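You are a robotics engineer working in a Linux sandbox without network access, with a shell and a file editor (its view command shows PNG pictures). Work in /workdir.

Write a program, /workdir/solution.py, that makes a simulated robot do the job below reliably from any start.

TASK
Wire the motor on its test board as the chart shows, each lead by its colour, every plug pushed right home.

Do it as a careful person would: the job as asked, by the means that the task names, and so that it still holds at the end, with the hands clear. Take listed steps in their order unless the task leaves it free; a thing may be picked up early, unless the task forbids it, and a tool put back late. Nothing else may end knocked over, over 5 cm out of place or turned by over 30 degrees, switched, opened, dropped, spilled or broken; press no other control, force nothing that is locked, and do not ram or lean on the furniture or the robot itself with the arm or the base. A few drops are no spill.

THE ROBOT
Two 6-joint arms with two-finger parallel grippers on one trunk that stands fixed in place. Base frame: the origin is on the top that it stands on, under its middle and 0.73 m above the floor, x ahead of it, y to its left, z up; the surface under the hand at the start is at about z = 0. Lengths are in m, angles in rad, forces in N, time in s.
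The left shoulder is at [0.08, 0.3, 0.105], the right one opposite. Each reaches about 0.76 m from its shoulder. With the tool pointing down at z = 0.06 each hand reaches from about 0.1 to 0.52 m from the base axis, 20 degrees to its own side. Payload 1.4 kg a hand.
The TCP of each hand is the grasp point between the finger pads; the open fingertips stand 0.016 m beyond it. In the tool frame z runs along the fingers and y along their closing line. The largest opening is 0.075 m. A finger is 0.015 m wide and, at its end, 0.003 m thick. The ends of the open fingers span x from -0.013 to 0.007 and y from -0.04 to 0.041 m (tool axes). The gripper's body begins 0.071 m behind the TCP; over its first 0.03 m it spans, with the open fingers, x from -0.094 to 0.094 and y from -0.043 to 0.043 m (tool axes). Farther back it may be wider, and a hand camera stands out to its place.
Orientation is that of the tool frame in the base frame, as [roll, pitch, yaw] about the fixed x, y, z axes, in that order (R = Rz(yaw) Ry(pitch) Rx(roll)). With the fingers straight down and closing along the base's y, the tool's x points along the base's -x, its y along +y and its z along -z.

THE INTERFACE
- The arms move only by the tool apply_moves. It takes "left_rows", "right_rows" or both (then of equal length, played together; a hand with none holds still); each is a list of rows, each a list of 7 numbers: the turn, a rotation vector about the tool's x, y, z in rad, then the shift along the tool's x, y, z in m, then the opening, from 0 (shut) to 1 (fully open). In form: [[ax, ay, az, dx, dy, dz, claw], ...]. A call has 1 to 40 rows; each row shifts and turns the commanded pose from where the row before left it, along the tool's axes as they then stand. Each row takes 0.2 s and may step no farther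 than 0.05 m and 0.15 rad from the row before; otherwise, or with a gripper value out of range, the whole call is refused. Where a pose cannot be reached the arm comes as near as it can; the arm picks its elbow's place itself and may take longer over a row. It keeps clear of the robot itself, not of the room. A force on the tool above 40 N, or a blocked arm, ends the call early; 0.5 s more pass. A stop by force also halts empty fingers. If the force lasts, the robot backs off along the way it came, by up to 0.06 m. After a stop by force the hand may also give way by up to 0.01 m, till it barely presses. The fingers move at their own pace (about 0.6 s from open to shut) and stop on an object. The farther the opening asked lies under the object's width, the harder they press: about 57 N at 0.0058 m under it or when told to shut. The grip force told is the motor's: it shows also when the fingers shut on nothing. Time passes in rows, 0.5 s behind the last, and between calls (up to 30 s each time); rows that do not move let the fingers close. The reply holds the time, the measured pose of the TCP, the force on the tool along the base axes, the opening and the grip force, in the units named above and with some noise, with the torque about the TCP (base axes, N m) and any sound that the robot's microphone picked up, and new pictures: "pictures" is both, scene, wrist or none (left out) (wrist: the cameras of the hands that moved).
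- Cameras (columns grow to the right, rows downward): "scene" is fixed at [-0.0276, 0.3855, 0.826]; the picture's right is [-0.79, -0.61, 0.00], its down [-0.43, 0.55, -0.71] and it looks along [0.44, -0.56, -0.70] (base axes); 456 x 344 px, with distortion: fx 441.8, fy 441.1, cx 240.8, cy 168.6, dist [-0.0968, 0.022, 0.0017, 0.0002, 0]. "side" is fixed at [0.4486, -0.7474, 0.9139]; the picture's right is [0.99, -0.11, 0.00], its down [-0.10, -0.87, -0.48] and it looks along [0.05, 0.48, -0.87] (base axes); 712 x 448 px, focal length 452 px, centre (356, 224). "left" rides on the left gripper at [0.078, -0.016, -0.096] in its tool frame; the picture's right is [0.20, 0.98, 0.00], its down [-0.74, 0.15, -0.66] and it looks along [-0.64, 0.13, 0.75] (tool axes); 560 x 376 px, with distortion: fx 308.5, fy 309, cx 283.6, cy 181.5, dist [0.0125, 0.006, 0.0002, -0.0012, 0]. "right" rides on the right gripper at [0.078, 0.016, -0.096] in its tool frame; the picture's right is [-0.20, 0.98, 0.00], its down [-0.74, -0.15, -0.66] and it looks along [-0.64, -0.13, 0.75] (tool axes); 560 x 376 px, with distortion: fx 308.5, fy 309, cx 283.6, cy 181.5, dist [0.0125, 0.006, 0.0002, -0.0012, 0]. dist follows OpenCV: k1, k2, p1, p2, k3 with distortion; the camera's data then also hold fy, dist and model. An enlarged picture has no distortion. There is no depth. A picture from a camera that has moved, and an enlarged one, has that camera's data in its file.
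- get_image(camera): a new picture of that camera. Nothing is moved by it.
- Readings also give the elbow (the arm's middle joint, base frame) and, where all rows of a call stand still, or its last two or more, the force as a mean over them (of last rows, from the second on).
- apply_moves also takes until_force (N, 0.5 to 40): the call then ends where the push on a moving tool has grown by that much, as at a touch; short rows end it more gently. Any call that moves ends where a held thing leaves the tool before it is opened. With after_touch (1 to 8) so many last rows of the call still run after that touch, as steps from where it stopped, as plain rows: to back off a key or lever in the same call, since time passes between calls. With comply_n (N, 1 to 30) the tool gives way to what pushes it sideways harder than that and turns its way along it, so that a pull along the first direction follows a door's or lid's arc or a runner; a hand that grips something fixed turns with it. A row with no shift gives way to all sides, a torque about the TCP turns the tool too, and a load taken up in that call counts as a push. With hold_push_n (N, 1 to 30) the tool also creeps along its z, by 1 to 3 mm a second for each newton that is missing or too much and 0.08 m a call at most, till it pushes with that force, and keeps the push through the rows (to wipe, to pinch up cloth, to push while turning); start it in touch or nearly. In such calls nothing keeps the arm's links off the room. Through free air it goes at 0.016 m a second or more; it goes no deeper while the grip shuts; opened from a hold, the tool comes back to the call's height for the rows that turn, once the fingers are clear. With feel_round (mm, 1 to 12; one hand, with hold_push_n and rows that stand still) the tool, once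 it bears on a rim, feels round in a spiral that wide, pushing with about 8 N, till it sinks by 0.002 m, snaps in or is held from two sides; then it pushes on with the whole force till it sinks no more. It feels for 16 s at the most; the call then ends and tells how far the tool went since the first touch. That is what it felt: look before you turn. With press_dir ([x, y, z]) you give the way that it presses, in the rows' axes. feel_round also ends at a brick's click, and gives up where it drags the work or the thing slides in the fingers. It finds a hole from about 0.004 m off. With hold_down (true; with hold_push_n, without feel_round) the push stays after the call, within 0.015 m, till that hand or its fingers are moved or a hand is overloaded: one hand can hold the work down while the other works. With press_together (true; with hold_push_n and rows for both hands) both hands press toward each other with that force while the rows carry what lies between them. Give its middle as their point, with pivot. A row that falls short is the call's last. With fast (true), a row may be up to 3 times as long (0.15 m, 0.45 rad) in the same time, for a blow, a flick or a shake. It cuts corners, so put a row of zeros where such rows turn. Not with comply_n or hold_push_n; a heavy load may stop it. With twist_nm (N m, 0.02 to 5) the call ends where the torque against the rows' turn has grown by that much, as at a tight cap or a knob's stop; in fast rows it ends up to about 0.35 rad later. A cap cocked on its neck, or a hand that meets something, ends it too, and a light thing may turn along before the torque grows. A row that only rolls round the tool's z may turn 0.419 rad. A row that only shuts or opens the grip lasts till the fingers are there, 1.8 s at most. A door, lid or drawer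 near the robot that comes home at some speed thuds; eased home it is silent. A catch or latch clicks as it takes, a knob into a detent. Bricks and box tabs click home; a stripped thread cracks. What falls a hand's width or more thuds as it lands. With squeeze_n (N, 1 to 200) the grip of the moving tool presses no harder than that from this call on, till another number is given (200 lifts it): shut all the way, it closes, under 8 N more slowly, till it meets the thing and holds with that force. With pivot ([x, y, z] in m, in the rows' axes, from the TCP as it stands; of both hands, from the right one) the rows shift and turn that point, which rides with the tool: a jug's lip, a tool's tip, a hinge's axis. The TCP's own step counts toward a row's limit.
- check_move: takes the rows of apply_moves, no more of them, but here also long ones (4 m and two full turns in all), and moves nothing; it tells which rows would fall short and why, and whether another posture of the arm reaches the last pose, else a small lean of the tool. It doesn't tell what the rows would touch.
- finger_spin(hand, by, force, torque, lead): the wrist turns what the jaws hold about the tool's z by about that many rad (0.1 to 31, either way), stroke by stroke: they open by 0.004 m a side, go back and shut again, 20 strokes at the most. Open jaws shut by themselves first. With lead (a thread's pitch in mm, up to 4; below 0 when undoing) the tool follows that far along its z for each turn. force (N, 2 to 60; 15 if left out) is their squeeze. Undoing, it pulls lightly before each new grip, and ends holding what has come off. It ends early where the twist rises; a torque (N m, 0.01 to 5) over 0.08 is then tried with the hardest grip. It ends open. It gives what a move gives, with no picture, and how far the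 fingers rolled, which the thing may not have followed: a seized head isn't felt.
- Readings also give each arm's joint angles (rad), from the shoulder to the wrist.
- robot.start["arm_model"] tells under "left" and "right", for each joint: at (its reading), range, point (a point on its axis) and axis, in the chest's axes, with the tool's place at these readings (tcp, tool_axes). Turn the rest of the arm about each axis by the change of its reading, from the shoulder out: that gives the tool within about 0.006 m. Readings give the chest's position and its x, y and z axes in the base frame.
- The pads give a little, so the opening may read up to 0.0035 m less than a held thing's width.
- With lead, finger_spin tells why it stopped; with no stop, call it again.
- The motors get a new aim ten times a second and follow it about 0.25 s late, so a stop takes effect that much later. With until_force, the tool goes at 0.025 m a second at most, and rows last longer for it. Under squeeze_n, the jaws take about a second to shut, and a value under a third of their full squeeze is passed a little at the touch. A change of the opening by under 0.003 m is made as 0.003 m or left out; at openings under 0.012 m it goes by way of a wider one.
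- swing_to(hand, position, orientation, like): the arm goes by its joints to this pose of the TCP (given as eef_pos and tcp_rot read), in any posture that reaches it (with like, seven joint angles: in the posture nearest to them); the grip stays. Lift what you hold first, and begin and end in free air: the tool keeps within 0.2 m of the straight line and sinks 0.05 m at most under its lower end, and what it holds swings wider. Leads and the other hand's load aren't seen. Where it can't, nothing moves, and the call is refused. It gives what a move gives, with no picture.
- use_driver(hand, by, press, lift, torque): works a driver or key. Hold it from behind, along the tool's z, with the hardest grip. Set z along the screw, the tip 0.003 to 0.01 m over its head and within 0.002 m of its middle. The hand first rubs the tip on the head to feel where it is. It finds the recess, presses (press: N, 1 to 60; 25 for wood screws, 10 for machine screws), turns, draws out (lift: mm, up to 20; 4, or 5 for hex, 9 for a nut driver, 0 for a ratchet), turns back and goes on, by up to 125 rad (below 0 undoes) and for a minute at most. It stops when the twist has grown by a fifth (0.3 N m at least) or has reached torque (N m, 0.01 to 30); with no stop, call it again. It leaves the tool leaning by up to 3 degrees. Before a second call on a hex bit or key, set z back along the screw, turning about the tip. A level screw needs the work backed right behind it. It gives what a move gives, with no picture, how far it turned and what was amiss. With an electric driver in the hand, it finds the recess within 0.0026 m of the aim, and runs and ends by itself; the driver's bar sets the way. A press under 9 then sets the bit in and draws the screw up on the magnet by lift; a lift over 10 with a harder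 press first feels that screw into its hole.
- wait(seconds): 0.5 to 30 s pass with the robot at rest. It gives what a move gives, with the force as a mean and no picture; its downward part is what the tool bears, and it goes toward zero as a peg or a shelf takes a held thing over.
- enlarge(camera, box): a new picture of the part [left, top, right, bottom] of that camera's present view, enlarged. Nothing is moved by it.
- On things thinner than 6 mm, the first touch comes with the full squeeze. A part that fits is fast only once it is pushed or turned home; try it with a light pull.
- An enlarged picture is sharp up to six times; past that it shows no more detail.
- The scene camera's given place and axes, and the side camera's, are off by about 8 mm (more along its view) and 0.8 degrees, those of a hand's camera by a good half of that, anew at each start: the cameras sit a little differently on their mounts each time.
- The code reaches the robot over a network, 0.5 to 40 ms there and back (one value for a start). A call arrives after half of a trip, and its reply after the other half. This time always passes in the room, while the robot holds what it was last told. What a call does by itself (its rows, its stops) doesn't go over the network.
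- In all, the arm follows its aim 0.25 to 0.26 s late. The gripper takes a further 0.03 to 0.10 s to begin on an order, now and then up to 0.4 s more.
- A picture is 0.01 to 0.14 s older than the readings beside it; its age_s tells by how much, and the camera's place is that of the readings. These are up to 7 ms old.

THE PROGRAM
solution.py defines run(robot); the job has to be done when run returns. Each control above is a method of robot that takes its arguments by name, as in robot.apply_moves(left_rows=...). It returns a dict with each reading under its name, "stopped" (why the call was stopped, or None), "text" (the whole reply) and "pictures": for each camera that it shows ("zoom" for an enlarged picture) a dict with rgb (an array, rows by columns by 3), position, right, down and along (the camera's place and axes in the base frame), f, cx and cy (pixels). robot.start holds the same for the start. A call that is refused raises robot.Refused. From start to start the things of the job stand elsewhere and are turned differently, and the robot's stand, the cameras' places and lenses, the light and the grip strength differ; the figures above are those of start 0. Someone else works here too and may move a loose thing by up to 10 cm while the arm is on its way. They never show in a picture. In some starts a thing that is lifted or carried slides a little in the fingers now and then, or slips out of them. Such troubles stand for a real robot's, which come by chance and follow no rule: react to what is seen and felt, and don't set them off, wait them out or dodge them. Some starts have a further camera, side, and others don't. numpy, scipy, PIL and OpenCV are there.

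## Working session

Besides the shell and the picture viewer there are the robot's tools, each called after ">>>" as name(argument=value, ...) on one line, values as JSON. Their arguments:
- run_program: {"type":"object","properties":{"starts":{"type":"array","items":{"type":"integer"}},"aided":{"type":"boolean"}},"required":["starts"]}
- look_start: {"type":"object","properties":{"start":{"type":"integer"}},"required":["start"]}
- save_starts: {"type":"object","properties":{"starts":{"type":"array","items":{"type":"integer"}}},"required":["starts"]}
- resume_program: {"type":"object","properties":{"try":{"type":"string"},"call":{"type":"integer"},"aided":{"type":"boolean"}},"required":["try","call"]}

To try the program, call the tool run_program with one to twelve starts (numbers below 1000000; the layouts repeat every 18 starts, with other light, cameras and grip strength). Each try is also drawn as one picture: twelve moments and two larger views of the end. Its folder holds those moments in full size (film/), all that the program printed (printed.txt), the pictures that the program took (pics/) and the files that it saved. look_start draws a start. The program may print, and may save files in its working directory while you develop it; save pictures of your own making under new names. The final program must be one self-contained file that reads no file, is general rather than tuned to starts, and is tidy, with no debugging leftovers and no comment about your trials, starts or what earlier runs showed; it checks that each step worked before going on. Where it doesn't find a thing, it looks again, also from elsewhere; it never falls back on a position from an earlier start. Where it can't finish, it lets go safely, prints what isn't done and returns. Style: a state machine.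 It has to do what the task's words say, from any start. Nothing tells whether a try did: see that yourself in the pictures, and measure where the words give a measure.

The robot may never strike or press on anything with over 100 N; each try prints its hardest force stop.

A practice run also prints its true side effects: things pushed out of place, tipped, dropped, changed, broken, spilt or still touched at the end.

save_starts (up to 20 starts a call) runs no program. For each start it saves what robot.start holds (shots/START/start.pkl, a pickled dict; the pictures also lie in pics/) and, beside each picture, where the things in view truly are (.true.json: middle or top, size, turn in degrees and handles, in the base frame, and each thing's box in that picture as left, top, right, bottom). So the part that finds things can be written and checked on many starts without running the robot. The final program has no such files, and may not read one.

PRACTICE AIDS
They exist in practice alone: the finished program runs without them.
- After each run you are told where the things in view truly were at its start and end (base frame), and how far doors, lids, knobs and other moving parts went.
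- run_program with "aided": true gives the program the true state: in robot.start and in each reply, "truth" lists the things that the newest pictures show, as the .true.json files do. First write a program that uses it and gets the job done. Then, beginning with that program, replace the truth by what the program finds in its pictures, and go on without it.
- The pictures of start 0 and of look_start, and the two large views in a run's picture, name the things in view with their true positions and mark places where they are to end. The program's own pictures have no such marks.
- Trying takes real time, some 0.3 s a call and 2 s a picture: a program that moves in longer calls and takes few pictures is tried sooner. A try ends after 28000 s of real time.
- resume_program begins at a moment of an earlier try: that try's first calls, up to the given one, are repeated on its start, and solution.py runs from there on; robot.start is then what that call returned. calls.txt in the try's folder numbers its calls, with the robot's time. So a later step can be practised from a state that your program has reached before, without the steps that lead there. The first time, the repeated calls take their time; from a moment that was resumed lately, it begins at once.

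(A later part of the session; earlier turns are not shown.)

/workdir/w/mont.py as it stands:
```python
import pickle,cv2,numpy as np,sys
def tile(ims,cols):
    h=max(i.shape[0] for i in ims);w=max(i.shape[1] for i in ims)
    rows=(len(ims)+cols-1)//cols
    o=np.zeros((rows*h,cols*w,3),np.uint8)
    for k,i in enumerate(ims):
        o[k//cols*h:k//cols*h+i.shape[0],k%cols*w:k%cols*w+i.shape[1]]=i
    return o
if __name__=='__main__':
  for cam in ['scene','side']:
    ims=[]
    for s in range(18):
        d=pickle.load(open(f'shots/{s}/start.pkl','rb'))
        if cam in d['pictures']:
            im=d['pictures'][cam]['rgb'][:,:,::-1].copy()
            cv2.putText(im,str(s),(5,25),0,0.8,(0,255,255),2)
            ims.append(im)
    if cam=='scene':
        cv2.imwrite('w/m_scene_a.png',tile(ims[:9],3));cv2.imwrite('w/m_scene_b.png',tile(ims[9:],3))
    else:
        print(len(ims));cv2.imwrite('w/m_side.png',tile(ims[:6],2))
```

```bash
cd /workdir; cat s/g_plugs.py s/h_plans.py; cat w/t12.py
```

```text
# --------------------------------------------------------------- the plugs
# The plug's side, from the pin's tip to the cable: how far back, and the radius there.
PROFILE = np.array([(0, 1), (2.5, 1.9), (16.8, 1.9), (16.8, 5.5), (17.3, 6), (44.7, 6), (46.8, 4.5), (46.8, 3.8), (54.8, 2.6)]) / 1000
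PIN_RADIUS, BODY_RADIUS, MIDDLE = .002, .006, .0315


def spots(along, across, outline=0):
    return np.array([(a, b, 0, outline) for a in along for b in across]) / 1000


# What a plug looks like: whether gold or its own colour is meant, marks as plug_points takes them, and a weight.
LOOSE_PATTERN = [(False, spots([20, 24, 28, 32, 36, 40, 43], [-4, 0, 4]), 1.), (False, spots([50, 53, 57, 61], [0]), .4),
                 (True, spots([3, 6, 9], [0]), .4), (False, spots([21, 28, 35, 42], [-8.5, 8.5]), -.6),
                 (False, spots([12, 14], [-4.5, 4.5], 4.5), -.6), (False, spots([51, 55], [-5.5, 5.5], -3), -.4)]
HELD_PATTERN = [(False, spots([20, 23, 26, 32], [-4.5, 0, 4.5]), 1.), (True, spots([-3, -6], [0]), -.7), (True, spots([2, 5, 8], [0]), .3),
                (False, spots([17.5], [-3, 3], 4), .4), (False, spots([15], [-4, 4], 4.5), -.5), (False, spots([20, 23, 26], [-7.5, 7.5]), -.5)]


class Plug:
    """A plug by its pin's tip and its direction toward that tip."""

    def __init__(self, tip, axis, score=0.):
        self.tip, self.axis, self.score = np.asarray(tip, float), unit(axis), score

    def at(self, back):
        return self.tip - np.multiply.outer(back, self.axis)

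    def moved(self, T):
        return Plug(ap(T, self.tip), self.axis @ T[:3, :3].T, self.score)


def plug_points(tip, axis, marks):
    """Points of plugs seen from the origin. A mark is: back from the tip, across the view, toward the camera, toward the tip's outline."""
    across = unit(np.cross(axis, tip))[..., None, :]
    tip, axis = tip[..., None, :], axis[..., None, :]
    middle = tip - marks[:, :1] * axis
    away = np.sign((middle * axis).sum(-1, keepdims=True))
    return middle + marks[:, 1:2] * across + (marks[:, 2:3] + away * marks[:, 3:]) * np.cross(axis, across)


def plug_edges(profile=PROFILE):
    """Marks on the plug's outline and ridges, each with a second one a little way along its edge."""
    tip, nose, root, front, shoulder, taper, rear, cone, end = profile
    pairs = []
    for a, b, count in ((nose, root, 5), (shoulder, taper, 14), (cone, end, 4)):
        pairs += [[(*(a + (t + dt) * (b - a)) * [1, side], 0, 0) for dt in (0, .02)] for t in np.linspace(.12, .85, count) for side in (-1, 1)]
    for (s, r), angles in ((front, (35, 45, 55, 62, 118, 125, 135, 145)), (tip, (60, 75, 90, 105, 120))):
        pairs += [[(s, r * np.cos(a), 0, r * np.sin(a)) for a in rad([b, b + 3])] for b in angles]
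    for (s, r), angles in ((taper, range(45, 136, 15)), (rear, range(45, 136, 15)), (end, (65, 90, 115))):
        pairs += [[(s, r * np.cos(a), r * np.sin(a), 0) for a in rad([b, b + 3])] for b in angles]
    return np.swapaxes(pairs, 0, 1)


def colour_maps(rgb, colour, blur):
    return [cv2.GaussianBlur(likeness(rgb, name), (0, 0), blur) for name in (colour, 'gold')]


def match_plugs(view, maps, guesses, pattern):
    """How well the colours of a picture bear out each of many plugs, given in the camera's axes."""
    tips, axes = np.reshape(guesses.tip, (-1, 3)), np.reshape(guesses.axis, (-1, 3))
    return sum(weight * np.nan_to_num(view.sample(view.project(plug_points(tips, axes, marks)), maps[gold])).mean(1)
               for gold, marks, weight in pattern)


def find_loose(view, colour, supports, screens):
    """Plugs of a colour that seem to lie level on the table or the `supports` and not behind the `screens`; the best first."""
    maps, eye = colour_maps(view.rgb, colour, .7), view.T[:3, 3]
    depth = cv2.distanceTransform((maps[0] > .5).astype(np.uint8), cv2.DIST_L2, 5)
    rows, columns = np.nonzero((depth >= 2.5) & (depth > ndi.maximum_filter(depth, 5) - .7))
    if not len(rows):
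        return []
    rays = view.rays(np.c_[columns, rows])
    girth = depth[rows, columns] / view.f[0] * eye[2] / np.maximum(-rays[:, 2], 1e-3) * (rays @ view.T[:3, 2]) ** 1.5 / BODY_RADIUS
    rays = rays[(girth > .55) & (girth < 2.5) & (rays[:, 2] < -.2)]
    rays = rays[::1 + len(rays) // 500]
    hits = cast(eye, rays, np.r_[supports, screens])
    middles = (hits + rays * BODY_RADIUS / rays[:, 2:])[(distances(screens, hits) > .002) & (np.linalg.norm(hits - eye, axis=1) < .7)]
    if not len(middles):
        return []

    def match(middles, yaws):
        middles, yaws = np.repeat(middles, len(yaws), 0), np.tile(yaws, len(middles))
        axes = np.c_[np.cos(yaws), np.sin(yaws), 0 * yaws]
        guesses = Plug(middles + MIDDLE * axes, axes)
        guesses.score = match_plugs(view, maps, guesses.moved(inv(view.T)), LOOSE_PATTERN)
        return guesses

    rough, plugs = match(middles, rad(np.arange(0, 360, 10))), []
    free = rough.score > .7
    while free.any() and len(plugs) < 5:
        i = np.argmax(rough.score * free)
        middle = rough.at(MIDDLE)[i]
        near = grid(-.006, .0061, -.002, .0021, .001, 0).reshape(-1, 3) @ rotv(UP * bearing(rough.axis[i])).T
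        fine = match(middle + near, bearing(rough.axis[i]) + rad(np.arange(-8, 9, 2)))
        best = fine.score > fine.score.max() - .02
        plugs.append(Plug(fine.tip[best].mean(0), fine.axis[best].mean(0), fine.score.max()))
        free &= np.linalg.norm(np.cross(rough.at(MIDDLE) - middle, rough.axis[i]), axis=1) + \
            np.maximum(np.abs((rough.at(MIDDLE) - middle) @ rough.axis[i]) - .025, 0) > .008
    return sorted(plugs, key=lambda plug: -plug.score)


def trace_plug(view, images, plug, marks, reach):
    """Near each mark the edge that the images share: its pixel, its normal and how distinct it is."""
    uv, beside = (view.project(plug_points(plug.tip, plug.axis, m)) for m in marks)
    normal = unit(beside - uv) @ [[0, 1], [-1, 0]]
    offsets = np.arange(-reach - 2, reach + 2, .5)
    slopes = [np.nan_to_num(np.linalg.norm(np.gradient(view.sample(uv[:, None] + normal[:, None] * offsets[:, None], image), axis=1), axis=2))
              for image in images]
    slope = np.sum(slopes, 0)
    shared = np.sqrt(np.minimum(slopes, .3)).mean(0) * (1 - .4 * (offsets / reach) ** 2) * (slope == ndi.maximum_filter1d(slope, 5, axis=1))
    near = shared[:, 3:-3].argmax(1)[:, None] + np.arange(7)
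    mass = np.take_along_axis(slope, near, 1) ** 3 + 1e-12
    return uv + normal * ((mass * offsets[near]).sum(1) / mass.sum(1))[:, None], normal, ramp(shared.max(1), .15, .35)


def slide_plug(view, images, plug, marks):
    """The plug moved along its axis to where the images show the most of its edges."""
    tips = plug.at(np.arange(-.006, .006, .0002))
    uv, beside = (view.project(plug_points(tips, plug.axis + 0 * tips, m)) for m in marks)
    step = 1.5 * unit(beside - uv) @ [[0, 1], [-1, 0]]
    slopes = [np.linalg.norm(view.sample(uv + step, image) - view.sample(uv - step, image), axis=2) for image in images]
    return Plug(tips[np.sqrt(np.minimum(np.nan_to_num(slopes), 1.5)).mean((0, 2)).argmax()], plug.axis)


def fit_plug(view, images, plug, marks, penalty):
    """Fit a plug, in the camera's axes, to the edges of the images. Its score is the share of the marks that agree."""
    for k, reach in enumerate(view.f[0] / np.linalg.norm(plug.tip) * np.array([.003, .002, .0013, .0008, .0005])):
        if k == 1:
            plug = slide_plug(view, images, plug, marks)
        found, normal, weight = trace_plug(view, images, plug, marks, reach)

        def misses(x):
            guess = Plug(plug.tip + x[:3], plug.axis + x[3:])
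            off = ((view.project(plug_points(guess.tip, guess.axis, marks[0])) - found) * normal).sum(1) / (.13 * reach)
            return np.r_[weight * np.sign(off) * np.sqrt(np.log1p(off ** 2)), penalty(guess), x[3:] @ plug.axis / .01]

        fit = least_squares(misses, np.zeros(6), x_scale=[.001] * 3 + [.02] * 3, method='lm', ftol=1e-3)
        plug = Plug(plug.tip + fit.x[:3], plug.axis + fit.x[3:])
    off = ((view.project(plug_points(plug.tip, plug.axis, marks[0])) - found) * normal).sum(1)
    plug.score = np.mean(weight / (1 + (off / .6) ** 2)) - .01 * np.sum(np.square(penalty(plug)))
    return plug


def edge_image(view):
    return np.sqrt(cv2.GaussianBlur(view.whole, (0, 0), .7) + 4)


def fit_loose(view, rough):
    """A loose plug's full pose from its outline in an enlarged picture."""
    def penalty(plug):
        plug = plug.moved(view.T)
        off = np.array([(plug.at(MIDDLE) - rough.at(MIDDLE))[2] / .003, plug.axis[2] / .06])
        return np.r_[1.5 * np.sign(off) * np.sqrt(np.log1p(off ** 2)), np.cross(plug.axis, rough.axis)[2] / .2]

    image, middle, fits = np.sqrt(cv2.GaussianBlur(view.rgb, (0, 0), .7) + 4), rough.at(MIDDLE), []
    ray = unit(middle - view.T[:3, 3])
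    for pitch, nearer in ((0, 0), (0, .012), (.3, .006), (-.3, .006)):
        axis = unit(rough.axis + pitch * UP)
        start = Plug(middle - nearer * ray + MIDDLE * axis, axis)
        fits.append(fit_plug(view, [image], start.moved(inv(view.T)), plug_edges(), penalty).moved(view.T))
    return max(fits, key=lambda plug: plug.score)


GRIP_POINT = np.array([-.003, 0, .01])


def grip_angle(plug):
    """How far a held plug is turned from the fingers' line toward the camera."""
    return np.arctan2(plug.axis[0], plug.axis[2])


def find_held(views, mount, colour, starts=()):
    """The plug between the fingers, in the tool's axes, from views of one and the same part of the camera's picture."""
    images = [edge_image(view) for view in views]
    maps = np.mean([colour_maps(view.whole, colour, 2) for view in views], 0)
    ahead, y, off = np.reshape(np.meshgrid(np.arange(.024, .05, .001), np.linspace(-.002, .002, 7), np.linspace(-.006, .004, 3)), (3, -1, 1))

    def penalty(plug):
        plug = plug.moved(mount)
        return [plug.at(.035)[1] / .0015, plug.axis[1] / .025, (np.cross(plug.tip - GRIP_POINT, plug.axis)[1] - .002) / .005,
                (grip_angle(plug) - rad(27)) / rad(20)]

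    starts = [plug.moved(inv(mount)) for plug in starts]
    for angle in () if starts else rad(np.arange(5, 51, 5)):
        axis = np.array([np.sin(angle), 0, np.cos(angle)])
        guesses = Plug(GRIP_POINT + ahead * axis + y * [0, 1, 0] + off * np.cross([0, 1, 0], axis), axis + 0 * y).moved(inv(mount))
        starts.append(Plug(guesses.tip[match_plugs(views[0], maps, guesses, HELD_PATTERN).argmax()], guesses.axis[0]))
    fits, marks = [], plug_edges()
    for plug in starts:
        P = ap(mount, plug_points(plug.tip, plug.axis, marks[0]))
        covered = (np.abs(marks[0, :, 1]) > .0052) & (P[:, 2] < FINGERTIP[2] + .005) & (P[:, 0] < .012)
        plug = fit_plug(views[0], images, plug, marks[:, ~covered], penalty)
        plug.score *= ramp(match_plugs(views[0], maps, plug, HELD_PATTERN[:2])[0], .2, .5)
        fits.append(plug.moved(mount))
    return max(fits, key=lambda plug: plug.score)


# ------------------------------------------------------------------- plans
GRIP_BACK, PIN_LENGTH, LEAD_REACH = .037, .0168, .33
OPEN_TO_LOOK, OPEN_TO_PASS = .045, .028
WORK_ANGLE, UPRIGHT_ANGLE = rad(22), rad(10)


def held_plug(angle, ahead=GRIP_BACK):
    axis = np.array([np.sin(angle), 0, np.cos(angle)])
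    return Plug(GRIP_POINT + ahead * axis, axis)


def plug_balls(plug):
    return np.c_[plug.at(np.array([.003, .023, .033, .043])), [.003, .007, .007, .007]]


def plug_solid(plug):
    middle = plug.at(MIDDLE)
    return solid(flat(*middle[:2], bearing(plug.axis)), (-.02, .028, 0, 0), middle[2] + .004, rounding=.005)


def camera_pose(arm, target, side, tilt, distance):
    """The tool's pose that has `target` in the picture a little above the fingertips."""
    R = attitude(side, tilt)
    return frame(R, target - R @ (distance * unit([-.4, 0, .92]) + arm.mount[:3, 3]))


def in_sight(eye, target, solids):
    return distances(solids, target + np.linspace(.04, .9, 40)[:, None] * (eye - target)).min() > 0


def vantage(arm, target, solids, used=(), distance=.24):
    """Joint angles from which the hand's camera sees `target`, away from the eyes already `used`."""
    options = []
    for turn in np.arange(-1.5, 1.6, .3):
        for tilt in np.arange(-.1, .9, .1):
            for far in distance * np.array([.75, 1, 1.3, 1.7]):
                T = camera_pose(arm, target, bearing(arm.base - target) + turn, tilt, far)
                eye = ap(T, arm.mount[:3, 3])
                apart = min([np.linalg.norm(eye - other) for other in used] + [.15])
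                options.append((tilt + .15 * abs(turn) + 4 * abs(far - distance) - 8 * apart, T, eye))
    for _, T, eye in sorted(options, key=lambda option: option[0]):
        q = arm.reach(T, .06)
        if q is not None and T[2, 3] > .09 and arm.room(q, solids, OPEN_TO_LOOK) > .025 and in_sight(eye, target, solids):
            return q
    raise Trouble('no place to look from')


class Grasp:
    """A way to take a lying plug: its pin toward the camera (+1) or away (-1), and the tool's skew, roll and tilt."""

    def __init__(self, way, skew, roll, tilt):
        self.way, self.skew, self.roll, self.tilt = way, rad(skew), rad(roll), rad(tilt)
        self.cost = 1.5 * abs(roll) + .7 * abs(tilt - (0 if way > 0 else 20)) + 1.2 * abs(skew) + 8 * (way < 0)
        self.firm = abs(roll) <= 15 and abs(skew) <= 12 and abs(tilt) <= 35
        self.gap = OPEN_TO_PASS + .03 * abs(self.skew)

    def pose(self, plug):
        along = bearing(plug.axis) + self.skew
        R = rotv(heading(along) * self.roll) @ attitude(along + np.pi * (self.way < 0), self.tilt)
        return frame(R, plug.at(GRIP_BACK) - R @ GRIP_POINT)


GRASPS = sorted((Grasp(way, skew, roll, tilt) for way in (1, -1) for skew in range(-36, 37, 12) for roll in range(-40, 41, 5)
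                 for tilt in range(-35, 46, 5)), key=lambda grasp: (not grasp.firm, grasp.cost))


def plan_grasp(arm, plug, solids, firm=False):
    """The best way for this arm to take a lying plug, or None."""
    for grasp in GRASPS:
        if firm and not grasp.firm:
            break
        T = grasp.pose(plug)
        q = arm.reach(T, .05)
        if q is not None and arm.reach(shifted(T, -.03 * T[:3, 2])) is not None and arm.room(q, solids, grasp.gap, -.02) > .003:
            return grasp
    return None


class Rearing:
    """Turning a held plug about its tip, which rests in a `corner` that lies ahead along `toward`.

    The plug's lean from the vertical goes from `lean` to UPRIGHT_ANGLE, the tool's tilt from `tilt` to `last_tilt`."""

    def __init__(self, corner, toward, held, steepest):
        angle = grip_angle(held)
        self.corner, self.toward, self.way = corner, toward, np.sign(angle - WORK_ANGLE)
        self.length = (held.tip - GRIP_POINT) @ held.axis - PIN_RADIUS
        self.last_tilt = WORK_ANGLE - self.way * UPRIGHT_ANGLE
        self.lean = min(abs(angle - self.last_tilt), steepest)
        self.tilt = angle - self.way * self.lean

    def pose(self, lean, tilt):
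        R = attitude(bearing(self.way * self.toward), tilt)
        return frame(R, self.corner + self.length * (UP * np.cos(lean) - self.toward * np.sin(lean)) - R @ GRIP_POINT)

    def poses(self):
        return [self.pose(lean, self.tilt) for lean in (self.lean, min(self.lean, rad(35)))] + [self.pose(UPRIGHT_ANGLE, self.last_tilt)]


def plan_rearing(arm, held, B, solids, near):
    """The best place at the foot of the board's plate, close to `near`, for rearing the held plug."""
    x0, x1, y0, y1 = np.array(PLATE) + PIN_RADIUS * np.array([-1, 1, -1, 1])
    sites = [(x, y, turn) for x, turn in ((x0, 0), (x1, np.pi)) for y in np.arange(y0 + .022, y1 - .04, .015)]
    sites += [(x, y0, np.pi / 2) for x in np.arange(x0 + .022, x1 - .02, .015)]
    options = []
    for x, y, turn in sites:
        for skew in rad([0, -15, 15]):
            for steepest in rad([68, 76, 84]):
                rearing = Rearing(ap(B, [x, y, PIN_RADIUS]), B[:3, :3] @ heading(turn + skew), held, steepest)
                options.append((np.linalg.norm(rearing.corner - .05 * rearing.toward - near) + .25 * abs(skew) + .3 * steepest, rearing))
    best = (np.inf, None)
    for cost, rearing in sorted(options, key=lambda option: option[0]):
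        if cost > best[0]:
            break
        way = [arm.reach(T, .06) for T in rearing.poses()]
        if all(q is not None for q in way):
            room = min(arm.room(q, solids, floor=-.01, laden=False) for q in way)
            if room > .002:
                best = min(best, (cost + 10 * max(.008 - room, 0), rearing), key=lambda option: option[0])
    if best[1] is None:
        raise Trouble('no place to rear the plug')
    return best[1]


def plugging_pose(held, hole, up, side):
    """The tool's pose that has the held plug along `up` with its tip at `hole`, and the camera toward the bearing `side`."""
    R = attitude(side, grip_angle(held))
    R = rotv(np.cross(R @ held.axis, -up)) @ R
    return frame(R, hole - R @ held.tip)


def plan_plugging(arm, held, hole, solids):
    """The bearing of the camera for putting the held plug into a socket; None if the plug is held too much askew."""
    best = (np.inf, None)
    for turn in rad(np.arange(-100, 101, 10)):
        side = bearing(arm.base - hole) + turn
        way = [arm.reach(plugging_pose(held, hole + height * UP, UP, side), .07) for height in (.02, -PIN_LENGTH)]
        if all(q is not None for q in way):
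            room = arm.room(way[1], solids, OPEN_TO_PASS, laden=False)
            cost = abs(turn) + 100 * max(.012 - room, 0)
            if room > .001 and cost < best[0]:
                best = (cost, side)
    return best[1]
exec(open('w/lib.py').read())
R=load('runs/031_start13')
for r in [r for r in load('runs/025_start13') if r['tag']=='held']+[r for r in R if r['tag']=='held']:
    t=time.time();p=find_held([fat(r['v'])],r['mount'],r['colour']);print(r['colour'],p.tip*1000,deg(grip_angle(p)).round(1),p.score.round(2),np.cross(p.tip-GRIP_POINT,p.axis)[1].round(4),round(time.time()-t,1))
ims=[]
for r in [r for r in R if r['tag']=='seek'][4:10]:
    v=fat(r['v']);im=bgr(v.whole);t=time.time()
    for c in COLOURS:
        for p in find_loose(v,c,np.array(board_solids(r['B'])),np.array(chart_solids(r['C'])+[post(r['B'],SOCKETS[k],.009,.095) for k in r['seated']])):
            uv=v.pixels(p.at(np.array([0,.055])));dots(im,uv[0],(0,255,255),2);dots(im,uv[1],(255,0,255),2);cv2.putText(im,f'{c[:2]}{p.score:.1f}',tuple(uv[1].astype(int)),0,.45,(0,255,255),1)
    ims.append(im);print(time.time()-t)
show(ims,3,.9)
```

```bash
cd /workdir; cat s/i_job.py
```

```text
# ------------------------------------------------------------------ the job
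ORDER = ('blue', 'brown', 'green', 'red', 'white')
HOIST = .54
IN_HAND = np.array([.012, 0, .022])


class Job:
    """The state machine. Each state is a method that returns the next one, or raises Trouble."""

    def __init__(self, robot):
        self.robot = robot
        self.arms = [Arm(robot, hand) for hand in ('left', 'right')]
        self.arm = self.worker = self.B = self.C = self.wiring = self.held = None
        self.calibrated, self.views, self.seated, self.loose = [], [], {}, {}
        self.setbacks = 0
        self.skip, self.fails = [], []  #D

    # ---- what stands in the room
    def other(self):
        return self.arms[self.arm is self.arms[0]]

    def solids(self, wires=.09):
        """All that the moving arm must keep clear of; seated plugs count up to the height `wires`."""
        other = self.other()
        solids = [post(np.eye(4), (.02, 0), .045, 1.), post(np.eye(4), other.base, .07, .17)] + board_solids(self.B)
        solids += [solid(self.B, (-.28, .28, .125, .45), .28)] if self.C is None else chart_solids(self.C)
        solids += [solid(frame(p=(x, y, z)), (-r, r, -r, r), r, -r) for x, y, z, r in other.balls(other.q, FULL_GAP)[0][::-2]]
        return np.array(solids + [post(self.B, SOCKETS[name], BODY_RADIUS, wires) for name in self.seated])

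    def clutter(self, but=None):
        """The solids together with the loose plugs."""
        plugs = [plug for plugs in self.loose.values() for plug in plugs
                 if but is None or np.linalg.norm(plug.at(MIDDLE) - but.at(MIDDLE)) > .012]
        return np.array([*self.solids(), *map(plug_solid, plugs)])

    def hole(self, name):
        return ap(self.B, [*SOCKETS[name], TOP])

    def travel(self, q, floor=.02, pace=1., rest=3):
        if q is None:
            raise Trouble('a place is out of reach')
        self.arm.follow(self.arm.route(q, self.solids(.12), floor=floor), pace=pace, rest=rest)

    def hold(self, plug):
        self.held = plug
        self.arm.load = np.zeros((0, 4)) if plug is None else plug_balls(plug)

    def use(self, arm):
        """Make this the moving arm, after the other one has been put out of its way."""
        if arm is not self.arm:
            self.arm = self.arms[arm is self.arms[0]]
            if arm is not self.worker or ap(inv(self.B), self.arm.T[:3, 3])[0] > 0:
                self.park()
            self.arm = arm
        if arm not in self.calibrated:
            self.calibrate()

    def park(self):
        q = np.array([self.arm.q[0], -.55, .35, 1., 0, 0])
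        self.travel(q, rest=0)
        self.travel(np.r_[np.sign(self.arm.base[1]) * .6, q[1:]])

    # ---- seeing
    def calibrate(self):
        """Look at the board from many sides, and learn from that how the arm's readings err."""
        arm, start, rng, sights, views = self.arm, self.B, np.random.default_rng(0), [], []
        arm.gap = FULL_GAP
        while len(sights) < 8:
            if len(views) > 24:
                raise Trouble('the board is not seen well enough')
            solids, wary, options = self.solids(.16), len(sights) < 2, []
            for _ in range(600):
                target = ap(self.B, [rng.uniform(-.1, .12), rng.uniform(-.1, -.03), TOP])
                q = arm.reach(camera_pose(arm, target, bearing(arm.base - target) + rng.uniform(-1.7, 1.7), rng.uniform(0, .7),
                                          rng.uniform(.28 if wary else .19, .42)), .1)
                if q is not None and arm.room(q, solids, floor=.08) > (.03 if wary else .02):
                    novelty = min([np.linalg.norm((q - read) * [2, 1, 1, 1, 2, 1]) for read, _ in views] + [9])
                    options.append((novelty - .4 * np.linalg.norm(q - arm.q), q))
            if not options:
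                raise Trouble('no place to look at the board from')
            arm.follow(arm.route(max(options, key=lambda option: option[0])[1], solids, .03 if wary else .015, .06), rest=4)
            view = arm.look()
            views.append((arm.read, view))
            CB = match_discs(view, inv(view.T) @ self.B, .06 if len(sights) < 3 else .025)
            if CB is not None:
                CB, covariance, rims = fit_edges(view, CB, .01)
                if (rims > .6).sum() >= 3:
                    sights.append((arm.read, view, CB, covariance))
                    self.B, misfit, tips = calibrate(arm, sights, start, .002 if self.calibrated else .015)
        P('cal', arm.hand, len(views), round(misfit, 2), tips, deg(arm.offset), self.B[:2, 3], deg(bearing(self.B[:, 0])))  #D
        for read, view in views:
            view.T = arm.pose(read + arm.error(read + arm.offset)) @ arm.mount
            self.views.append(view)
        if self.calibrated:
            self.B = start
        self.calibrated.append(arm)

    def spot(self, view, colour, centre, reach):
        """The loose plugs of a colour that a picture shows near a place."""
        solids = self.solids()
        return [plug for plug in find_lying(view, colour, centre, reach)
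                if plug.score > 1.25 and in_sight(view.T[:3, 3], plug.at(MIDDLE), solids)]

    def measure_held(self, angle, slack):
        """Find the plug between the fingers."""
        if self.arm.span < .008:
            raise Trouble('the plug is gone from the fingers')
        views = [self.arm.look(IN_HAND, .1)]
        plug = find_held(views, self.arm.mount, self.colour, angle, slack)
        P('  held', plug.tip * 1000, round(deg(grip_angle(plug)), 1), round(deg(plug.axis[1]), 1), round(plug.score, 2)); keep('held', self, held=(plug.tip, plug.axis), angle=angle, slack=slack)  #D
        return plug if plug.score > .4 else None

    def board_here(self):
        """The board's pose as the hand's camera has it now."""
        view = self.arm.look()
        CB, covariance, rims = fit_edges(view, inv(view.T) @ self.B, .004)
        if (rims > .6).sum() < 2:
            CB = match_discs(view, inv(view.T) @ self.B, .02)
            if CB is not None:
                CB, covariance, rims = fit_edges(view, CB, .004)
        keep('board', self, CB=CB)  #D
        if (rims > .6).sum() < 2:
            raise Trouble('the sockets are not seen')
        P('  board', (ap(view.T @ CB, [*SOCKETS[self.socket], TOP]) - self.hole(self.socket)) * 1000, deg(logr((view.T @ CB @ inv(self.B))[:3, :3])), rims)  #D
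        return view.T @ CB

    # ---- the states
    def find_board(self):
        score, self.B = search_board(View(self.robot.start['pictures']['scene']))
        self.worker = min(self.arms, key=lambda arm: np.linalg.norm(arm.base - self.B[:3, 3]))
        self.use(self.worker)
        return self.read_chart

    def read_chart(self):
        score, C = search_chart(self.views, self.B)
        self.wiring = read_chart(self.views, C)
        P('chart', round(score, 2), ap(C, [0, .0965, 0]), deg(bearing(C[:, 0])), self.wiring)  #D
        if self.wiring is None:
            raise Trouble('the chart is not read')
        self.C = C
        return self.choose

    def choose(self):
        for self.colour in ORDER:
            if self.colour in self.skip: continue  #D
            ends = sorted(self.wiring[self.colour], key=lambda name: -abs(SOCKETS[name][0]))
            for self.socket in ends:
                if self.socket not in self.seated:
                    self.anchor = next((self.hole(name) + .05 * UP for name in ends if name in self.seated), None)
                    return self.seek
        return self.finish

    def seek(self):
        self.use(self.worker)
        arm, used = self.arm, []
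        arm.gap = FULL_GAP
        places = [plug.at(MIDDLE) for plug in self.loose.get(self.colour, [])][:1]
        around = ap(self.B, [(.27, .03, 0), (.27, .2, 0), (.27, -.14, 0), (.08, -.2, 0), (-.28, -.1, 0), (-.28, .1, 0), (0, 0, 0)])
        places += sorted(around, key=lambda at: np.linalg.norm(at - (places + [around[0]])[0]))
        for place in places:
            self.travel(vantage(arm, place, self.solids(.16), used), floor=.06)
            view = arm.look()
            used.append(view.T[:3, 3])
            for colour in COLOURS:
                plugs = self.spot(view, colour, place, .25)[:sum(name not in self.seated for name in self.wiring[colour])]
                self.loose[colour] = plugs or ([] if colour == self.colour else self.loose.get(colour, []))
            keep('seek', self, loose={c: [(p.tip, p.axis, p.score) for p in ps] for c, ps in self.loose.items()})  #D
            if self.loose[self.colour]:
                return self.plan
        raise Trouble(f'no loose {self.colour} plug is seen')

    def plan(self):
        for arm in (self.worker, self.other()):
            options = [(plan_grasp(arm, plug, self.clutter(plug) if arm is self.worker else np.array(board_solids(self.B) + chart_solids(self.C))), plug) for plug in self.loose[self.colour]]
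            options = [option for option in options if option[0]]
            if options:
                self.grasp, self.plug = min(options, key=lambda option: (not option[0].firm, option[0].cost))
                P('  plan', arm.hand, ap(inv(self.B), self.plug.at(MIDDLE)), round(deg(bearing(self.B[:3, :3].T @ self.plug.axis))), round(self.plug.score, 2), self.grasp.way, deg([self.grasp.skew, self.grasp.roll, self.grasp.tilt]))  #D
                if self.grasp.firm or arm is not self.worker or self.other().hand == 'left':
                    self.use(arm)
                    return self.pick
        raise Trouble(f'the {self.colour} plug is out of reach')

    def pick(self):
        arm, plug, grasp = self.arm, self.plug, self.grasp
        arm.gap = OPEN_TO_LOOK
        for back, reach in ((.07, .1), (.03, .05)):
            T = grasp.pose(plug)
            T = shifted(T, -back * T[:3, 2])
            if back > .05:
                self.travel(arm.lean(T))
            else:
                arm.follow(arm.line(T), pace=.6, rest=3)
            seen = self.spot(arm.look(), self.colour, plug.at(MIDDLE), reach + .03)
            keep('pick', self, loose={self.colour: [(p.tip, p.axis, p.score) for p in seen]})  #D
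            seen = min(seen, key=lambda other: np.linalg.norm(other.tip - plug.tip), default=None)
            if seen is None or np.linalg.norm(seen.at(MIDDLE) - plug.at(MIDDLE)) > reach / 3 or seen.axis @ plug.axis < .9:
                raise Trouble('the plug is not where it was')
            P('  lying', (seen.at(MIDDLE) - plug.at(MIDDLE)) * 1000, round(deg(bearing(seen.axis) - bearing(plug.axis))), round(seen.score, 2))  #D
            plug = seen
        T = grasp.pose(plug)
        arm.gap = grasp.gap
        arm.settle(shifted(T, -.014 * T[:3, 2]), GRIP_POINT, .002, upright=.5)
        arm.follow(arm.line(shifted(T, -.002 * UP), step=.005), push=-2 * UP, pace=.3)
        arm.grip(0)
        lying = plug.moved(inv(arm.T))
        P('  grip', arm.span, lying.at(GRIP_BACK) * 1000, deg(grip_angle(lying)))  #D
        if not .008 < arm.span < .0135:
            raise Trouble('the grip missed the plug')
        self.hold(held_plug(grip_angle(lying), np.clip((lying.tip - GRIP_POINT) @ lying.axis, .03, .044) if grasp.firm else GRIP_BACK))
        self.loose[self.colour].remove(self.plug)
        arm.follow(arm.line(shifted(arm.T, .035 * UP)), pace=.5)
        film(self)  #D
        if not grasp.firm or arm is not self.worker:
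            return self.lay
        return self.hoist if self.anchor is None else self.rear

    def over(self, at, height):
        """Joint angles that have the hand over a place, leaning no more than it must."""
        out = (at - self.arm.base) * [1, 1, 0]
        at = self.arm.base + unit(out) * np.clip(np.linalg.norm(out), .2 + .2 * height, .62 - .2 * height) + height * UP
        return self.arm.lean(frame(attitude(bearing(-out), 0), at))

    def hoist(self):
        """Lift the lead till it hangs free of the others, and pay it out on the bare table beside its sockets."""
        arm, sign = self.arm, np.sign(SOCKETS[self.socket][0])
        start = self.plug.at(.09)
        for height in (.15, .3, .42, HOIST):
            self.travel(self.over(start, height), pace=.5, rest=0)
        arm.send([], rest=6)
        film(self)  #D
        spots = ap(self.B, grid(.28, .37, -.12, .11, .02, 0).reshape(-1, 3) * [sign, 1, 1])
        self.loose[self.colour] = []
        out = np.linalg.norm(spots - arm.base, axis=1)
        cost = np.abs(np.linalg.norm(spots - self.hole(self.socket), axis=1) - .22) + np.abs(out - .35) / 2
        spot = spots[(cost - np.minimum(distances(self.clutter(), spots), .14)).argmin()]
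        drop, end = spot - .04 * unit(spot - arm.base), ap(self.B, [.22 * sign, SOCKETS[self.socket][1] / 2, 0])
        self.travel(self.over(drop, HOIST), pace=.4, rest=5)
        for t, height in ((0, .4), (.1, .33), (.5, .25), (.8, .16), (1, .08)):
            self.travel(self.over(drop + t * (end - drop), height), pace=.4, rest=0)
        self.loose[self.colour] = [Plug(spot, unit(spot - end))]
        P('  spot', ap(inv(self.B), spot)); film(self)  #D
        return self.rear

    def lay(self):
        """Put the plug down where the working arm can take it well."""
        arm, options = self.arm, []
        clutter = self.clutter()
        for at in ap(self.B, grid(.23, .31, -.15, .1, .03, BODY_RADIUS).reshape(-1, 3)):
            for turn in rad(np.arange(-60, 61, 30)):
                axis = self.B[:3, :3] @ heading(np.pi + turn)
                plug = Plug(at + MIDDLE * axis, axis)
                crowding = max(.04 - distances(clutter, plug.at(np.array([0, .03, .06]))).min(), 0)
                options.append((np.linalg.norm(at - ap(self.B, [.25, 0, 0])) + .1 * abs(turn) + 10 * crowding, plug))
        way = np.sign(grip_angle(self.held))
        for _, plug in sorted(options, key=lambda option: option[0]):
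            for tilt in (0, 10, 20):
                T = Grasp(way, 0, 0, tilt).pose(plug)
                angle = grip_angle(self.held) - way * np.pi / 2 - rad(tilt)
                T = shifted(T, (.003 + abs(np.sin(angle)) * (GRIP_BACK if way * angle < 0 else .018)) * UP)
                q = arm.reach(T)
                if q is not None and arm.room(q, self.solids(), OPEN_TO_PASS, -.02, False) > .005:
                    self.travel(arm.lean(shifted(T, .04 * UP)), pace=.6, rest=0)
                    arm.follow(arm.line(T), pace=.4)
                    self.loose[self.colour].insert(0, plug)
                    self.let_go()
                    film(self)  #D
                    return self.seek
        raise Trouble('no place to lay the plug')

    def let_go(self):
        self.arm.grip(OPEN_TO_PASS)
        self.hold(None)
        self.arm.follow(self.arm.line(shifted(self.arm.T, .05 * unit(UP - self.arm.T[:3, 2]))), pace=.5, rest=3)

    def rear(self):
        """Turn the plug between the lightly shut fingers, with its tip against the foot of the plate."""
        arm, held = self.arm, self.held
        near = self.anchor if self.anchor is not None else self.loose[self.colour][0].at(MIDDLE)
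        rearing = plan_rearing(arm, held, self.B, self.clutter(), near)
        lean, tilt, toward = rearing.lean, rearing.tilt, rearing.toward
        P('  site', ap(inv(self.B), rearing.corner), round(deg(bearing(self.B[:3, :3].T @ toward))), deg([lean, tilt]))  #D
        T = rearing.pose(lean, tilt)
        self.travel(arm.lean(shifted(T, .035 * UP - .012 * toward)), floor=.01, pace=.7, rest=0)
        arm.follow(arm.line(shifted(T, .002 * UP - .008 * toward)), pace=.5)
        arm.settle(shifted(T, .002 * UP - .008 * toward), held.tip, .002, tries=3)
        arm.follow(arm.line(T, step=.004), push=2.5 * toward, point=held.tip, pace=.3)
        rearing.corner = rearing.corner - toward * (arm.miss(T, GRIP_POINT, 0)[:3] @ toward)
        P('  wall', (arm.miss(T, GRIP_POINT, 0)[:3] @ np.c_[toward, UP] * 1000).round(1))  #D
        arm.grip(0, 1)
        push = 3.5
        trace = []  #D
        for _ in range(20):
            if lean < rad(40):
                tilt += np.clip(rearing.last_tilt - tilt, -rad(7), rad(7))
            aim = arm.lean(rearing.pose(max(lean - rad(12), UPRIGHT_ANGLE), tilt), GRIP_POINT)
            arm.follow([aim], push=push * toward - UP, point=GRIP_POINT, pace=.3)
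            before, lean = lean, np.arcsin(np.clip((rearing.corner - ap(arm.T, GRIP_POINT)) @ toward / rearing.length, -1, 1))
            trace.append(f'{push:.1f}:{deg(lean):.0f}/{ap(arm.T, GRIP_POINT)[2] * 1000:.0f}')  #D
            if lean < 2 * UPRIGHT_ANGLE and abs(tilt - rearing.last_tilt) < rad(1):
                break
            push = np.clip(push + np.interp(before - lean, rad([2, 6, 14]), [.7, 0, -1.]), 1.5, 7)
        P('  arc', *trace)  #D
        arm.grip(0)
        self.hold(held_plug(WORK_ANGLE))
        arm.follow(arm.line(shifted(arm.T, .03 * UP - .025 * toward)), pace=.5, rest=3)
        held = self.measure_held(WORK_ANGLE, rad(22))
        if held is None:
            raise Trouble('the plug in the hand is not seen')
        self.hold(held)
        return self.aim if grip_angle(held) < rad(38) else self.rear

    def aim(self):
        arm, hole = self.arm, self.hole(self.socket)
        side = plan_plugging(arm, self.held, hole, self.solids())
        if side is None:
            raise Trouble('the plug is held askew')
        self.travel(arm.lean(plugging_pose(self.held, hole + .05 * UP, UP, side)), floor=.04, pace=.7, rest=0)
        arm.follow(arm.line(plugging_pose(self.held, hole + .015 * UP, UP, side), self.held.tip), pace=.5, rest=3)
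        self.hold(self.measure_held(grip_angle(self.held), rad(6)) or self.held)
        board = self.board_here()
        self.mouth, self.up = ap(board, [*SOCKETS[self.socket], TOP]), board[:3, 2]
        self.goal = plugging_pose(self.held, self.mouth, self.up, side)
        arm.follow(arm.line(shifted(self.goal, .005 * self.up), self.held.tip, .004), pace=.3)
        miss = arm.settle(shifted(self.goal, .003 * self.up), self.held.tip, .0008, upright=.3)
        P('  aimed', round(miss * 1000, 1), self.off())  #D
        return self.enter

    def off(self):  #D
        return (self.arm.miss(self.goal, self.held.tip, 57.3) * [1000, 1000, 1000, 1, 1, 1]).round(1)  #D

    def depth(self):
        return (self.mouth - ap(self.arm.T, self.held.tip)) @ self.up

    def enter(self):
        arm = self.arm
        arm.follow(arm.line(shifted(self.goal, -.005 * self.up), self.held.tip, .003), push=-2 * self.up, point=self.held.tip, pace=.2)
        P('  enter', self.off())  #D
        arm.look(IN_HAND, .1); keep('enter', self)  #D
        if self.depth() < .0035:
            try:
                arm.send([], rest=3, hold_push_n=12, feel_round=4, press_dir=self.held.axis.tolist())
            except Trouble as why:  #D
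                P('  ', why)  #D
            P('  feel', self.off(), arm.reply['text'][-400:])  #D
            arm.aim = None
        return self.press

    def press(self):
        arm, snapped = self.arm, False
        for force in (8, 14, 18, 21, 24, 27, 30, 33):
            heard = arm.follow([arm.q], push=-force * self.up, point=self.held.tip, pace=.3)
            P('  press', force, self.off(), arm.reply[arm.hand + '_contact_force'], 'snap' in heard)  #D
            if snapped:
                break
            snapped = 'snap' in heard
        arm.follow([arm.q], pace=.3)
        self.let_go()
        self.seated[self.socket] = self.colour
        arm.look(ap(inv(arm.T), self.hole(self.socket) + .02 * UP), .09); keep('seated', self)  #D
        film(self)  #D
        return self.choose

    def finish(self):
        self.park()
        return None

    def recover(self, why):
        self.setbacks += 1
        if self.setbacks > 6 or self.wiring is None:
            print('Not done:', why)
            return None
        self.fails.append(self.colour)  #D
        if self.fails.count(self.colour) > 1: self.skip.append(self.colour)  #D
        self.let_go()
        return self.choose


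def run(robot):
    job = Job(robot)
    state = job.find_board
    while state:
        P(state.__name__, getattr(job, 'colour', ''), getattr(job, 'socket', ''), 'call', robot.calls)  #D
        try:
            state = state()
        except Trouble as why:
            P('TROUBLE', why); film(job)  #D
            state = job.recover(why)
```

```bash
cd /workdir; cat w/lib.py; sed -i 's/maps\[gold\]/maps[int(gold)]/' s/g_plugs.py; time python3 w/t12.py
```

```text
import glob,pickle,json,sys,os,time
sys.path.insert(0,'/workdir/w')
for f in sorted(glob.glob('/workdir/s/*.py')):exec(compile(open(f).read(),f,'exec'))
from mont import tile
np.set_printoptions(precision=4,suppress=True,linewidth=170)
def truth(s,name):
    out=[]
    for f in glob.glob(f'/workdir/shots/{s}/pics/*.true.json'):
        for t in json.load(open(f))['things']:
            if t['name']==name and all(t['centre']!=o['centre'] for o in out):out.append(t)
    return out
def bgr(v): return np.ascontiguousarray(np.clip(np.nan_to_num(v.rgb if hasattr(v,'rgb') else v),0,255)[...,::-1].astype('u1'))
def dots(im,uv,c,r=1):
    for u in np.reshape(uv,(-1,2)):
        if np.abs(u).max()<3000:cv2.circle(im,tuple((u*16).astype(int)),r*16,c,-1,cv2.LINE_AA,4)
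def show(ims,cols,s=1,name='/workdir/w/a.png'):
    cv2.imwrite(name,tile([cv2.resize(i,None,fx=s,fy=s,interpolation=cv2.INTER_AREA if s<1 else cv2.INTER_CUBIC) for i in ims],cols))
def fat(d):
    v=View.__new__(View);v.__dict__.update(d);v.whole=d['whole'].astype('f4');v.rgb=np.where(d['mask'][...,None],np.float32(np.nan),v.whole);return v
def last(): return sorted(glob.glob('/workdir/runs/*'))[-1]
def load(d=None): return pickle.load(open((d or last())+'/log.pkl','rb'))
def label(im,t): cv2.putText(im,str(t),(4,18),0,.6,(0,255,255),2);return im
blue [19.3934  1.263  33.1431] 43.3 0.34 -0.0004 0.7
blue [ 9.5873  0.465  41.8362] 27.5 0.58 0.0035 0.9
blue [ 9.5211  0.3266 42.0383] 27.8 0.55 0.0039 0.8
brown [19.7274  0.538  47.4682] 34.0 0.72 0.0021 0.5
red [13.163   0.2928 44.5581] 33.8 0.67 0.0058 0.5
red [13.1186  0.4669 44.8267] 34.7 0.62 0.0065 0.5
0.4298708438873291
0.6312286853790283
0.6330046653747559
0.42552995681762695
0.47866201400756836
0.5521326065063477
real	0m8.752s
user	0m7.850s
sys	0m0.711s
```

View /workdir/w/a.png

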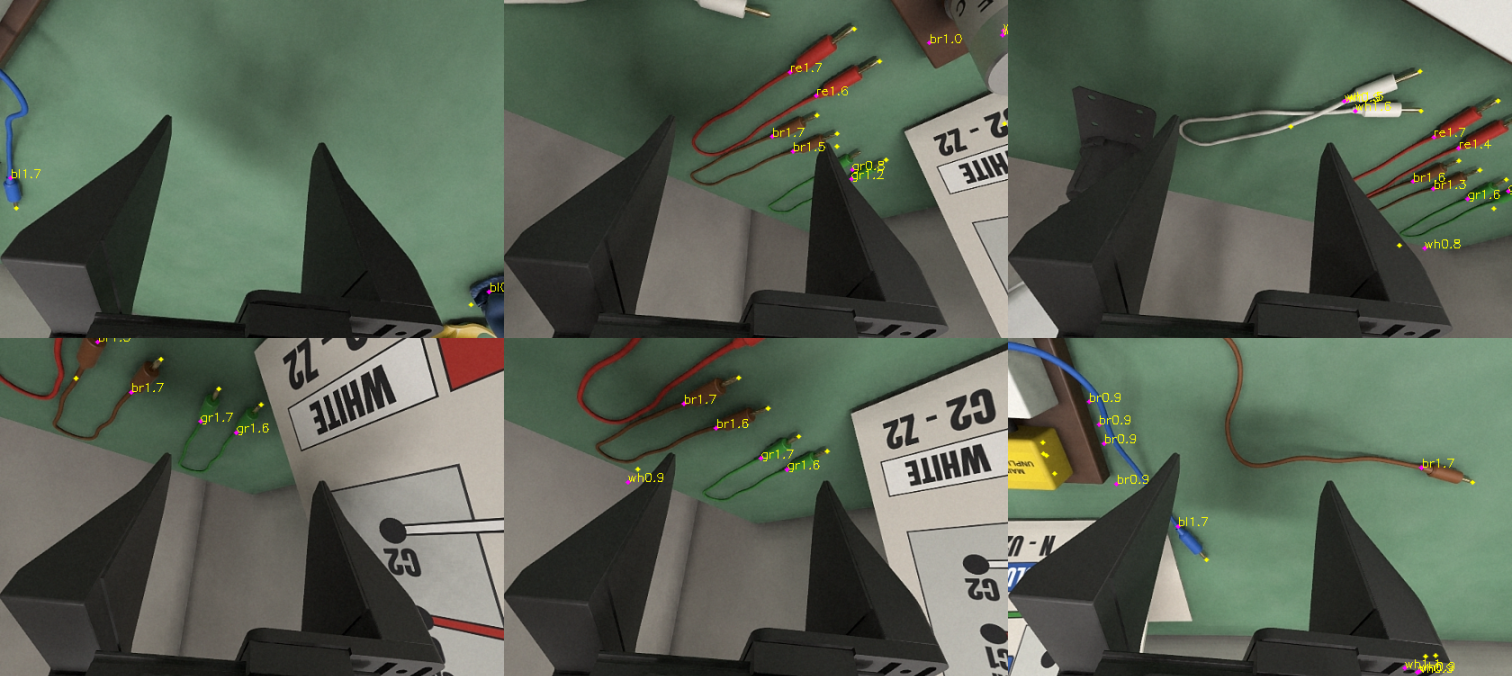

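```bash
cd /workdir; cat runs/031_start13/log.txt
```

```text
find_board   call 0
cal left 8 0.8 True [-0.782 -0.128 -1.378 -0.932 -0.067  0.066] [0.297 0.131] -91.56993747131139
read_chart   call 20
chart 0.78 [0.569 0.126 0.   ] -87.90300758247412 {'brown': ['L', 'U1'], 'blue': ['N', 'U2'], 'green': ['PE', 'E'], 'red': ['Z1', 'C1'], 'white': ['Z2', 'C2']}
choose   call 20
seek blue N call 20
plan blue N call 24
  plan left [ 0.233 -0.121  0.006] -158 1.9 1 [0. 0. 0.]
pick blue N call 24
  lying [0. 2. 0.] 0 1.89
  lying [0. 0. 0.] 0 1.82
  grip 0.0105 [-4.421  0.566  9.759] 89.79052022480663
hoist blue N call 33
  spot [-0.3   0.06  0.  ]
rear blue N call 47
  site [-0.167 -0.005  0.002] 0 [68.    21.791]
  wall [-0.2 -0.5]
  arc 3.5:49/21 2.5:36/27 1.6:21/32 1.5:12/34
  held [ 9.708  0.445 41.586] 27.3 0.2 0.59
aim blue N call 59
  held [ 9.834  0.21  41.427] 27.5 -0.4 0.54
  board [-1.184  1.068 -0.017] [ 0.434  0.038 -0.082] [0.65 1.   0.65 1.   0.   0.   0.   0.   0.   0.  ]
  aimed 0.7 [ 0.  -0.3 -2.  -0.3 -0.7 -0.4]
enter blue N call 66
  enter [ 0.8  0.6  3.7  0.1 -0.3  0.4]
press blue N call 68
  press 8 [ 1.3  0.1  9.4  0.1 -0.2  0.7] [0.8, -0.7, 3.5] False
  press 14 [ 2.1  0.8 11.3  0.1 -0.4  0.9] [1.2, 0.1, 9.2] False
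  press 18 [ 3.2  0.2 14.2 -0.2 -0.9  0.9] [0.6, -0.3, 12.2] False
  press 21 [ 4.  -0.3 14.9 -0.2 -1.2  0.8] [0.4, 0.0, 15.3] False
  press 24 [ 4.9 -0.4 19.1 -0.3 -1.3  1. ] [0.9, 0.2, 15.2] True
  press 27 [ 5.3 -0.  19.3 -0.3 -1.5  1.1] [0.6, 0.2, 18.4] False
choose blue N call 79
seek blue U2 call 79
TROUBLE no place to look from
choose blue U2 call 88
seek blue U2 call 88
TROUBLE no place to look from
choose blue U2 call 97
seek brown L call 97
plan brown L call 99
  plan left [0.286 0.105 0.006] 177 1.81 1 [ 0.  0. 35.]
pick brown L call 99
  lying [2. 4. 0.] 0 1.73
  lying [-3.  1.  0.] 0 1.81
  grip 0.0105 [-6.753 -0.212 11.437] 124.25938991214365
hoist brown L call 115
  spot [-0.32  0.06  0.  ]
rear brown L call 129
TROUBLE no place to rear the plug
choose brown L call 132
seek brown L call 132
plan brown L call 134
  plan left [-0.477  0.092  0.006] 167 1.87 -1 [ 0.  0. 20.]
pick brown L call 134
  lying [-3. -1.  0.] 0 1.9
  lying [ 1. -1.  0.] 0 1.85
  grip 0.0105 [-9.472 -4.227 10.665] -71.25919903676012
hoist brown L call 143
  spot [-0.32  0.06  0.  ]
rear brown L call 156
  site [-0.167  0.04   0.002] 0 [68.    -3.259]
  wall [ 1.9 -1.5]
  arc 3.5:52/28 2.5:37/35 1.5:23/40 1.5:4/44 1.5:4/43 2.2:2/43 2.9:0/43
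  held [19.76   0.524 47.38 ] 33.9 -0.0 0.36
TROUBLE the plug in the hand is not seen
choose brown L call 173
seek green PE call 173
plan green PE call 175
  plan left [0.28  0.191 0.006] -163 1.5 1 [  0. -10.  35.]
pick green PE call 175
  lying [-2.  0.  0.] 0 1.61
  lying [-2.  3.  0.] 0 1.62
  grip 0.0024 [-8.916  0.954 11.514] 123.48427699941564
TROUBLE the grip missed the plug
choose green PE call 188
seek green PE call 188
plan green PE call 190
  plan left [0.288 0.193 0.006] -163 1.48 1 [  0. -15.  35.]
pick green PE call 190
  lying [-4.  6.  0.] 0 1.58
  lying [-3.  3.  0.] 0 1.41
  grip 0.0024 [-3.317 -0.268  9.76 ] 124.50657418425831
TROUBLE the grip missed the plug
choose green PE call 200
seek red C1 call 200
plan red C1 call 202
  plan left [0.219 0.052 0.006] 177 1.82 1 [ 0. -5.  5.]
pick red C1 call 202
  lying [0. 0. 0.] 0 1.79
  lying [0. 0. 0.] 0 1.74
  grip 0.0105 [-1.762 -0.028  7.574] 95.36539274525605
hoist red C1 call 212
  spot [ 0.32 -0.12  0.  ]
rear red C1 call 225
  site [ 0.167 -0.095  0.002] 180 [68.    27.365]
  wall [ 1.8 -1.6]
  arc 3.5:53/17 2.5:42/27 1.9:31/32 1.5:20/35 1.5:14/37 1.6:12/37
  held [13.153  0.309 44.578] 33.8 -0.2 0.65
aim red C1 call 239
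  held [ 9.217  0.804 48.462] 26.4 0.3 0.47
  board [ 1.294  0.681 -0.03 ] [-0.284  0.284  0.312] [0.  0.  0.  0.  0.  0.  0.2 0.  1.  0.7]
  aimed 0.5 [-0.4 -0.1 -2.9 -0.2 -0.4  0.2]
enter red C1 call 245
  enter [ 2.3 -1.   2.1 -0.2 -0.2  0.1]
  feel [-2.9  4.4  2.7  7.6  6.3 -0.8] 1]
right_finger_gap: 0.075
right_gripper_force: 0.1
right_joint angles: [-0.607, -0.55, 0.0, 1.925, 0.983, 1.553, -0.01]
right_elbow: [-0.037, -0.2329, 0.33]
left joints allow a turn about the tool's z of: [2.094, -2.094]
the left tool went since the first touch: [-0.0002, -0.0007, -0.0027]
chest position: [0.0, 0.0001, 0.1049]
chest axes: [[1.0, 0.0, 0.0001], [0.0, 1.0, 0.0], [-0.0001, 0.0, 1.0]]
press red C1 call 248
  press 8 [-2.9  4.7  2.7  7.5  6.4 -0.5] [-0.1, 0.3, 7.8] False
  press 14 [-2.2  3.6  4.3  7.1  6.2 -0.4] [-0.6, 2.4, 15.8] False
  press 18 [-1.9  2.   8.2  6.5  5.9 -0.4] [-0.4, 2.1, 18.6] False
  press 21 [-1.   0.5 10.8  6.3  5.7 -0.3] [-1.0, 0.8, 19.5] False
  press 24 [-1.2  1.4 11.9  6.4  5.9 -0.3] [1.1, 0.5, 21.6] False
  press 27 [-3.8  3.5 13.5  6.7  6.2 -0.3] [0.3, -0.4, 22.2] False
  press 30 [-5.3  5.2 14.9  7.1  6.4 -0.3] [0.8, -0.5, 24.5] False
TROUBLE a move was stopped: stopped in row 4 (left hand): the arm was blocked; the commanded pose is now the measured one
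cpu 37.263678928
```

```bash
cd /workdir; ls runs/031_start13 runs/031_start13/film | head -50; for f in runs/031_start13/*.txt; do echo $f; wc $f; done; ls runs/031_start13/pics | tail -5; tail -5 runs/031_start13/calls.txt | cut -c1-200; du -sh runs; df -h . | tail -1
```

```text
runs/031_start13:
calls.txt
film
film.png
log.pkl
log.txt
pics
printed.txt
solution.py

runs/031_start13/film:
00_0s.png
01_28s.png
02_58s.png
03_82s.png
04_106s.png
05_136s.png
06_175s.png
07_218s.png
08_277s.png
09_326s.png
10_407s.png
11_495s.png
runs/031_start13/calls.txt
 258 1032 5844 runs/031_start13/calls.txt
runs/031_start13/log.txt
 124  908 4959 runs/031_start13/log.txt
runs/031_start13/printed.txt
  1  24 124 runs/031_start13/printed.txt
283_left.png
287_zoom.json
287_zoom.png
299_zoom.json
299_zoom.png
254 490.9 s apply_moves
255 492.3 s apply_moves
256 493.6 s apply_moves
257 495.4 s apply_moves
258 495.5 s enlarge
793M	runs
/dev/vda        252G  2.3G   79G   3% /
```

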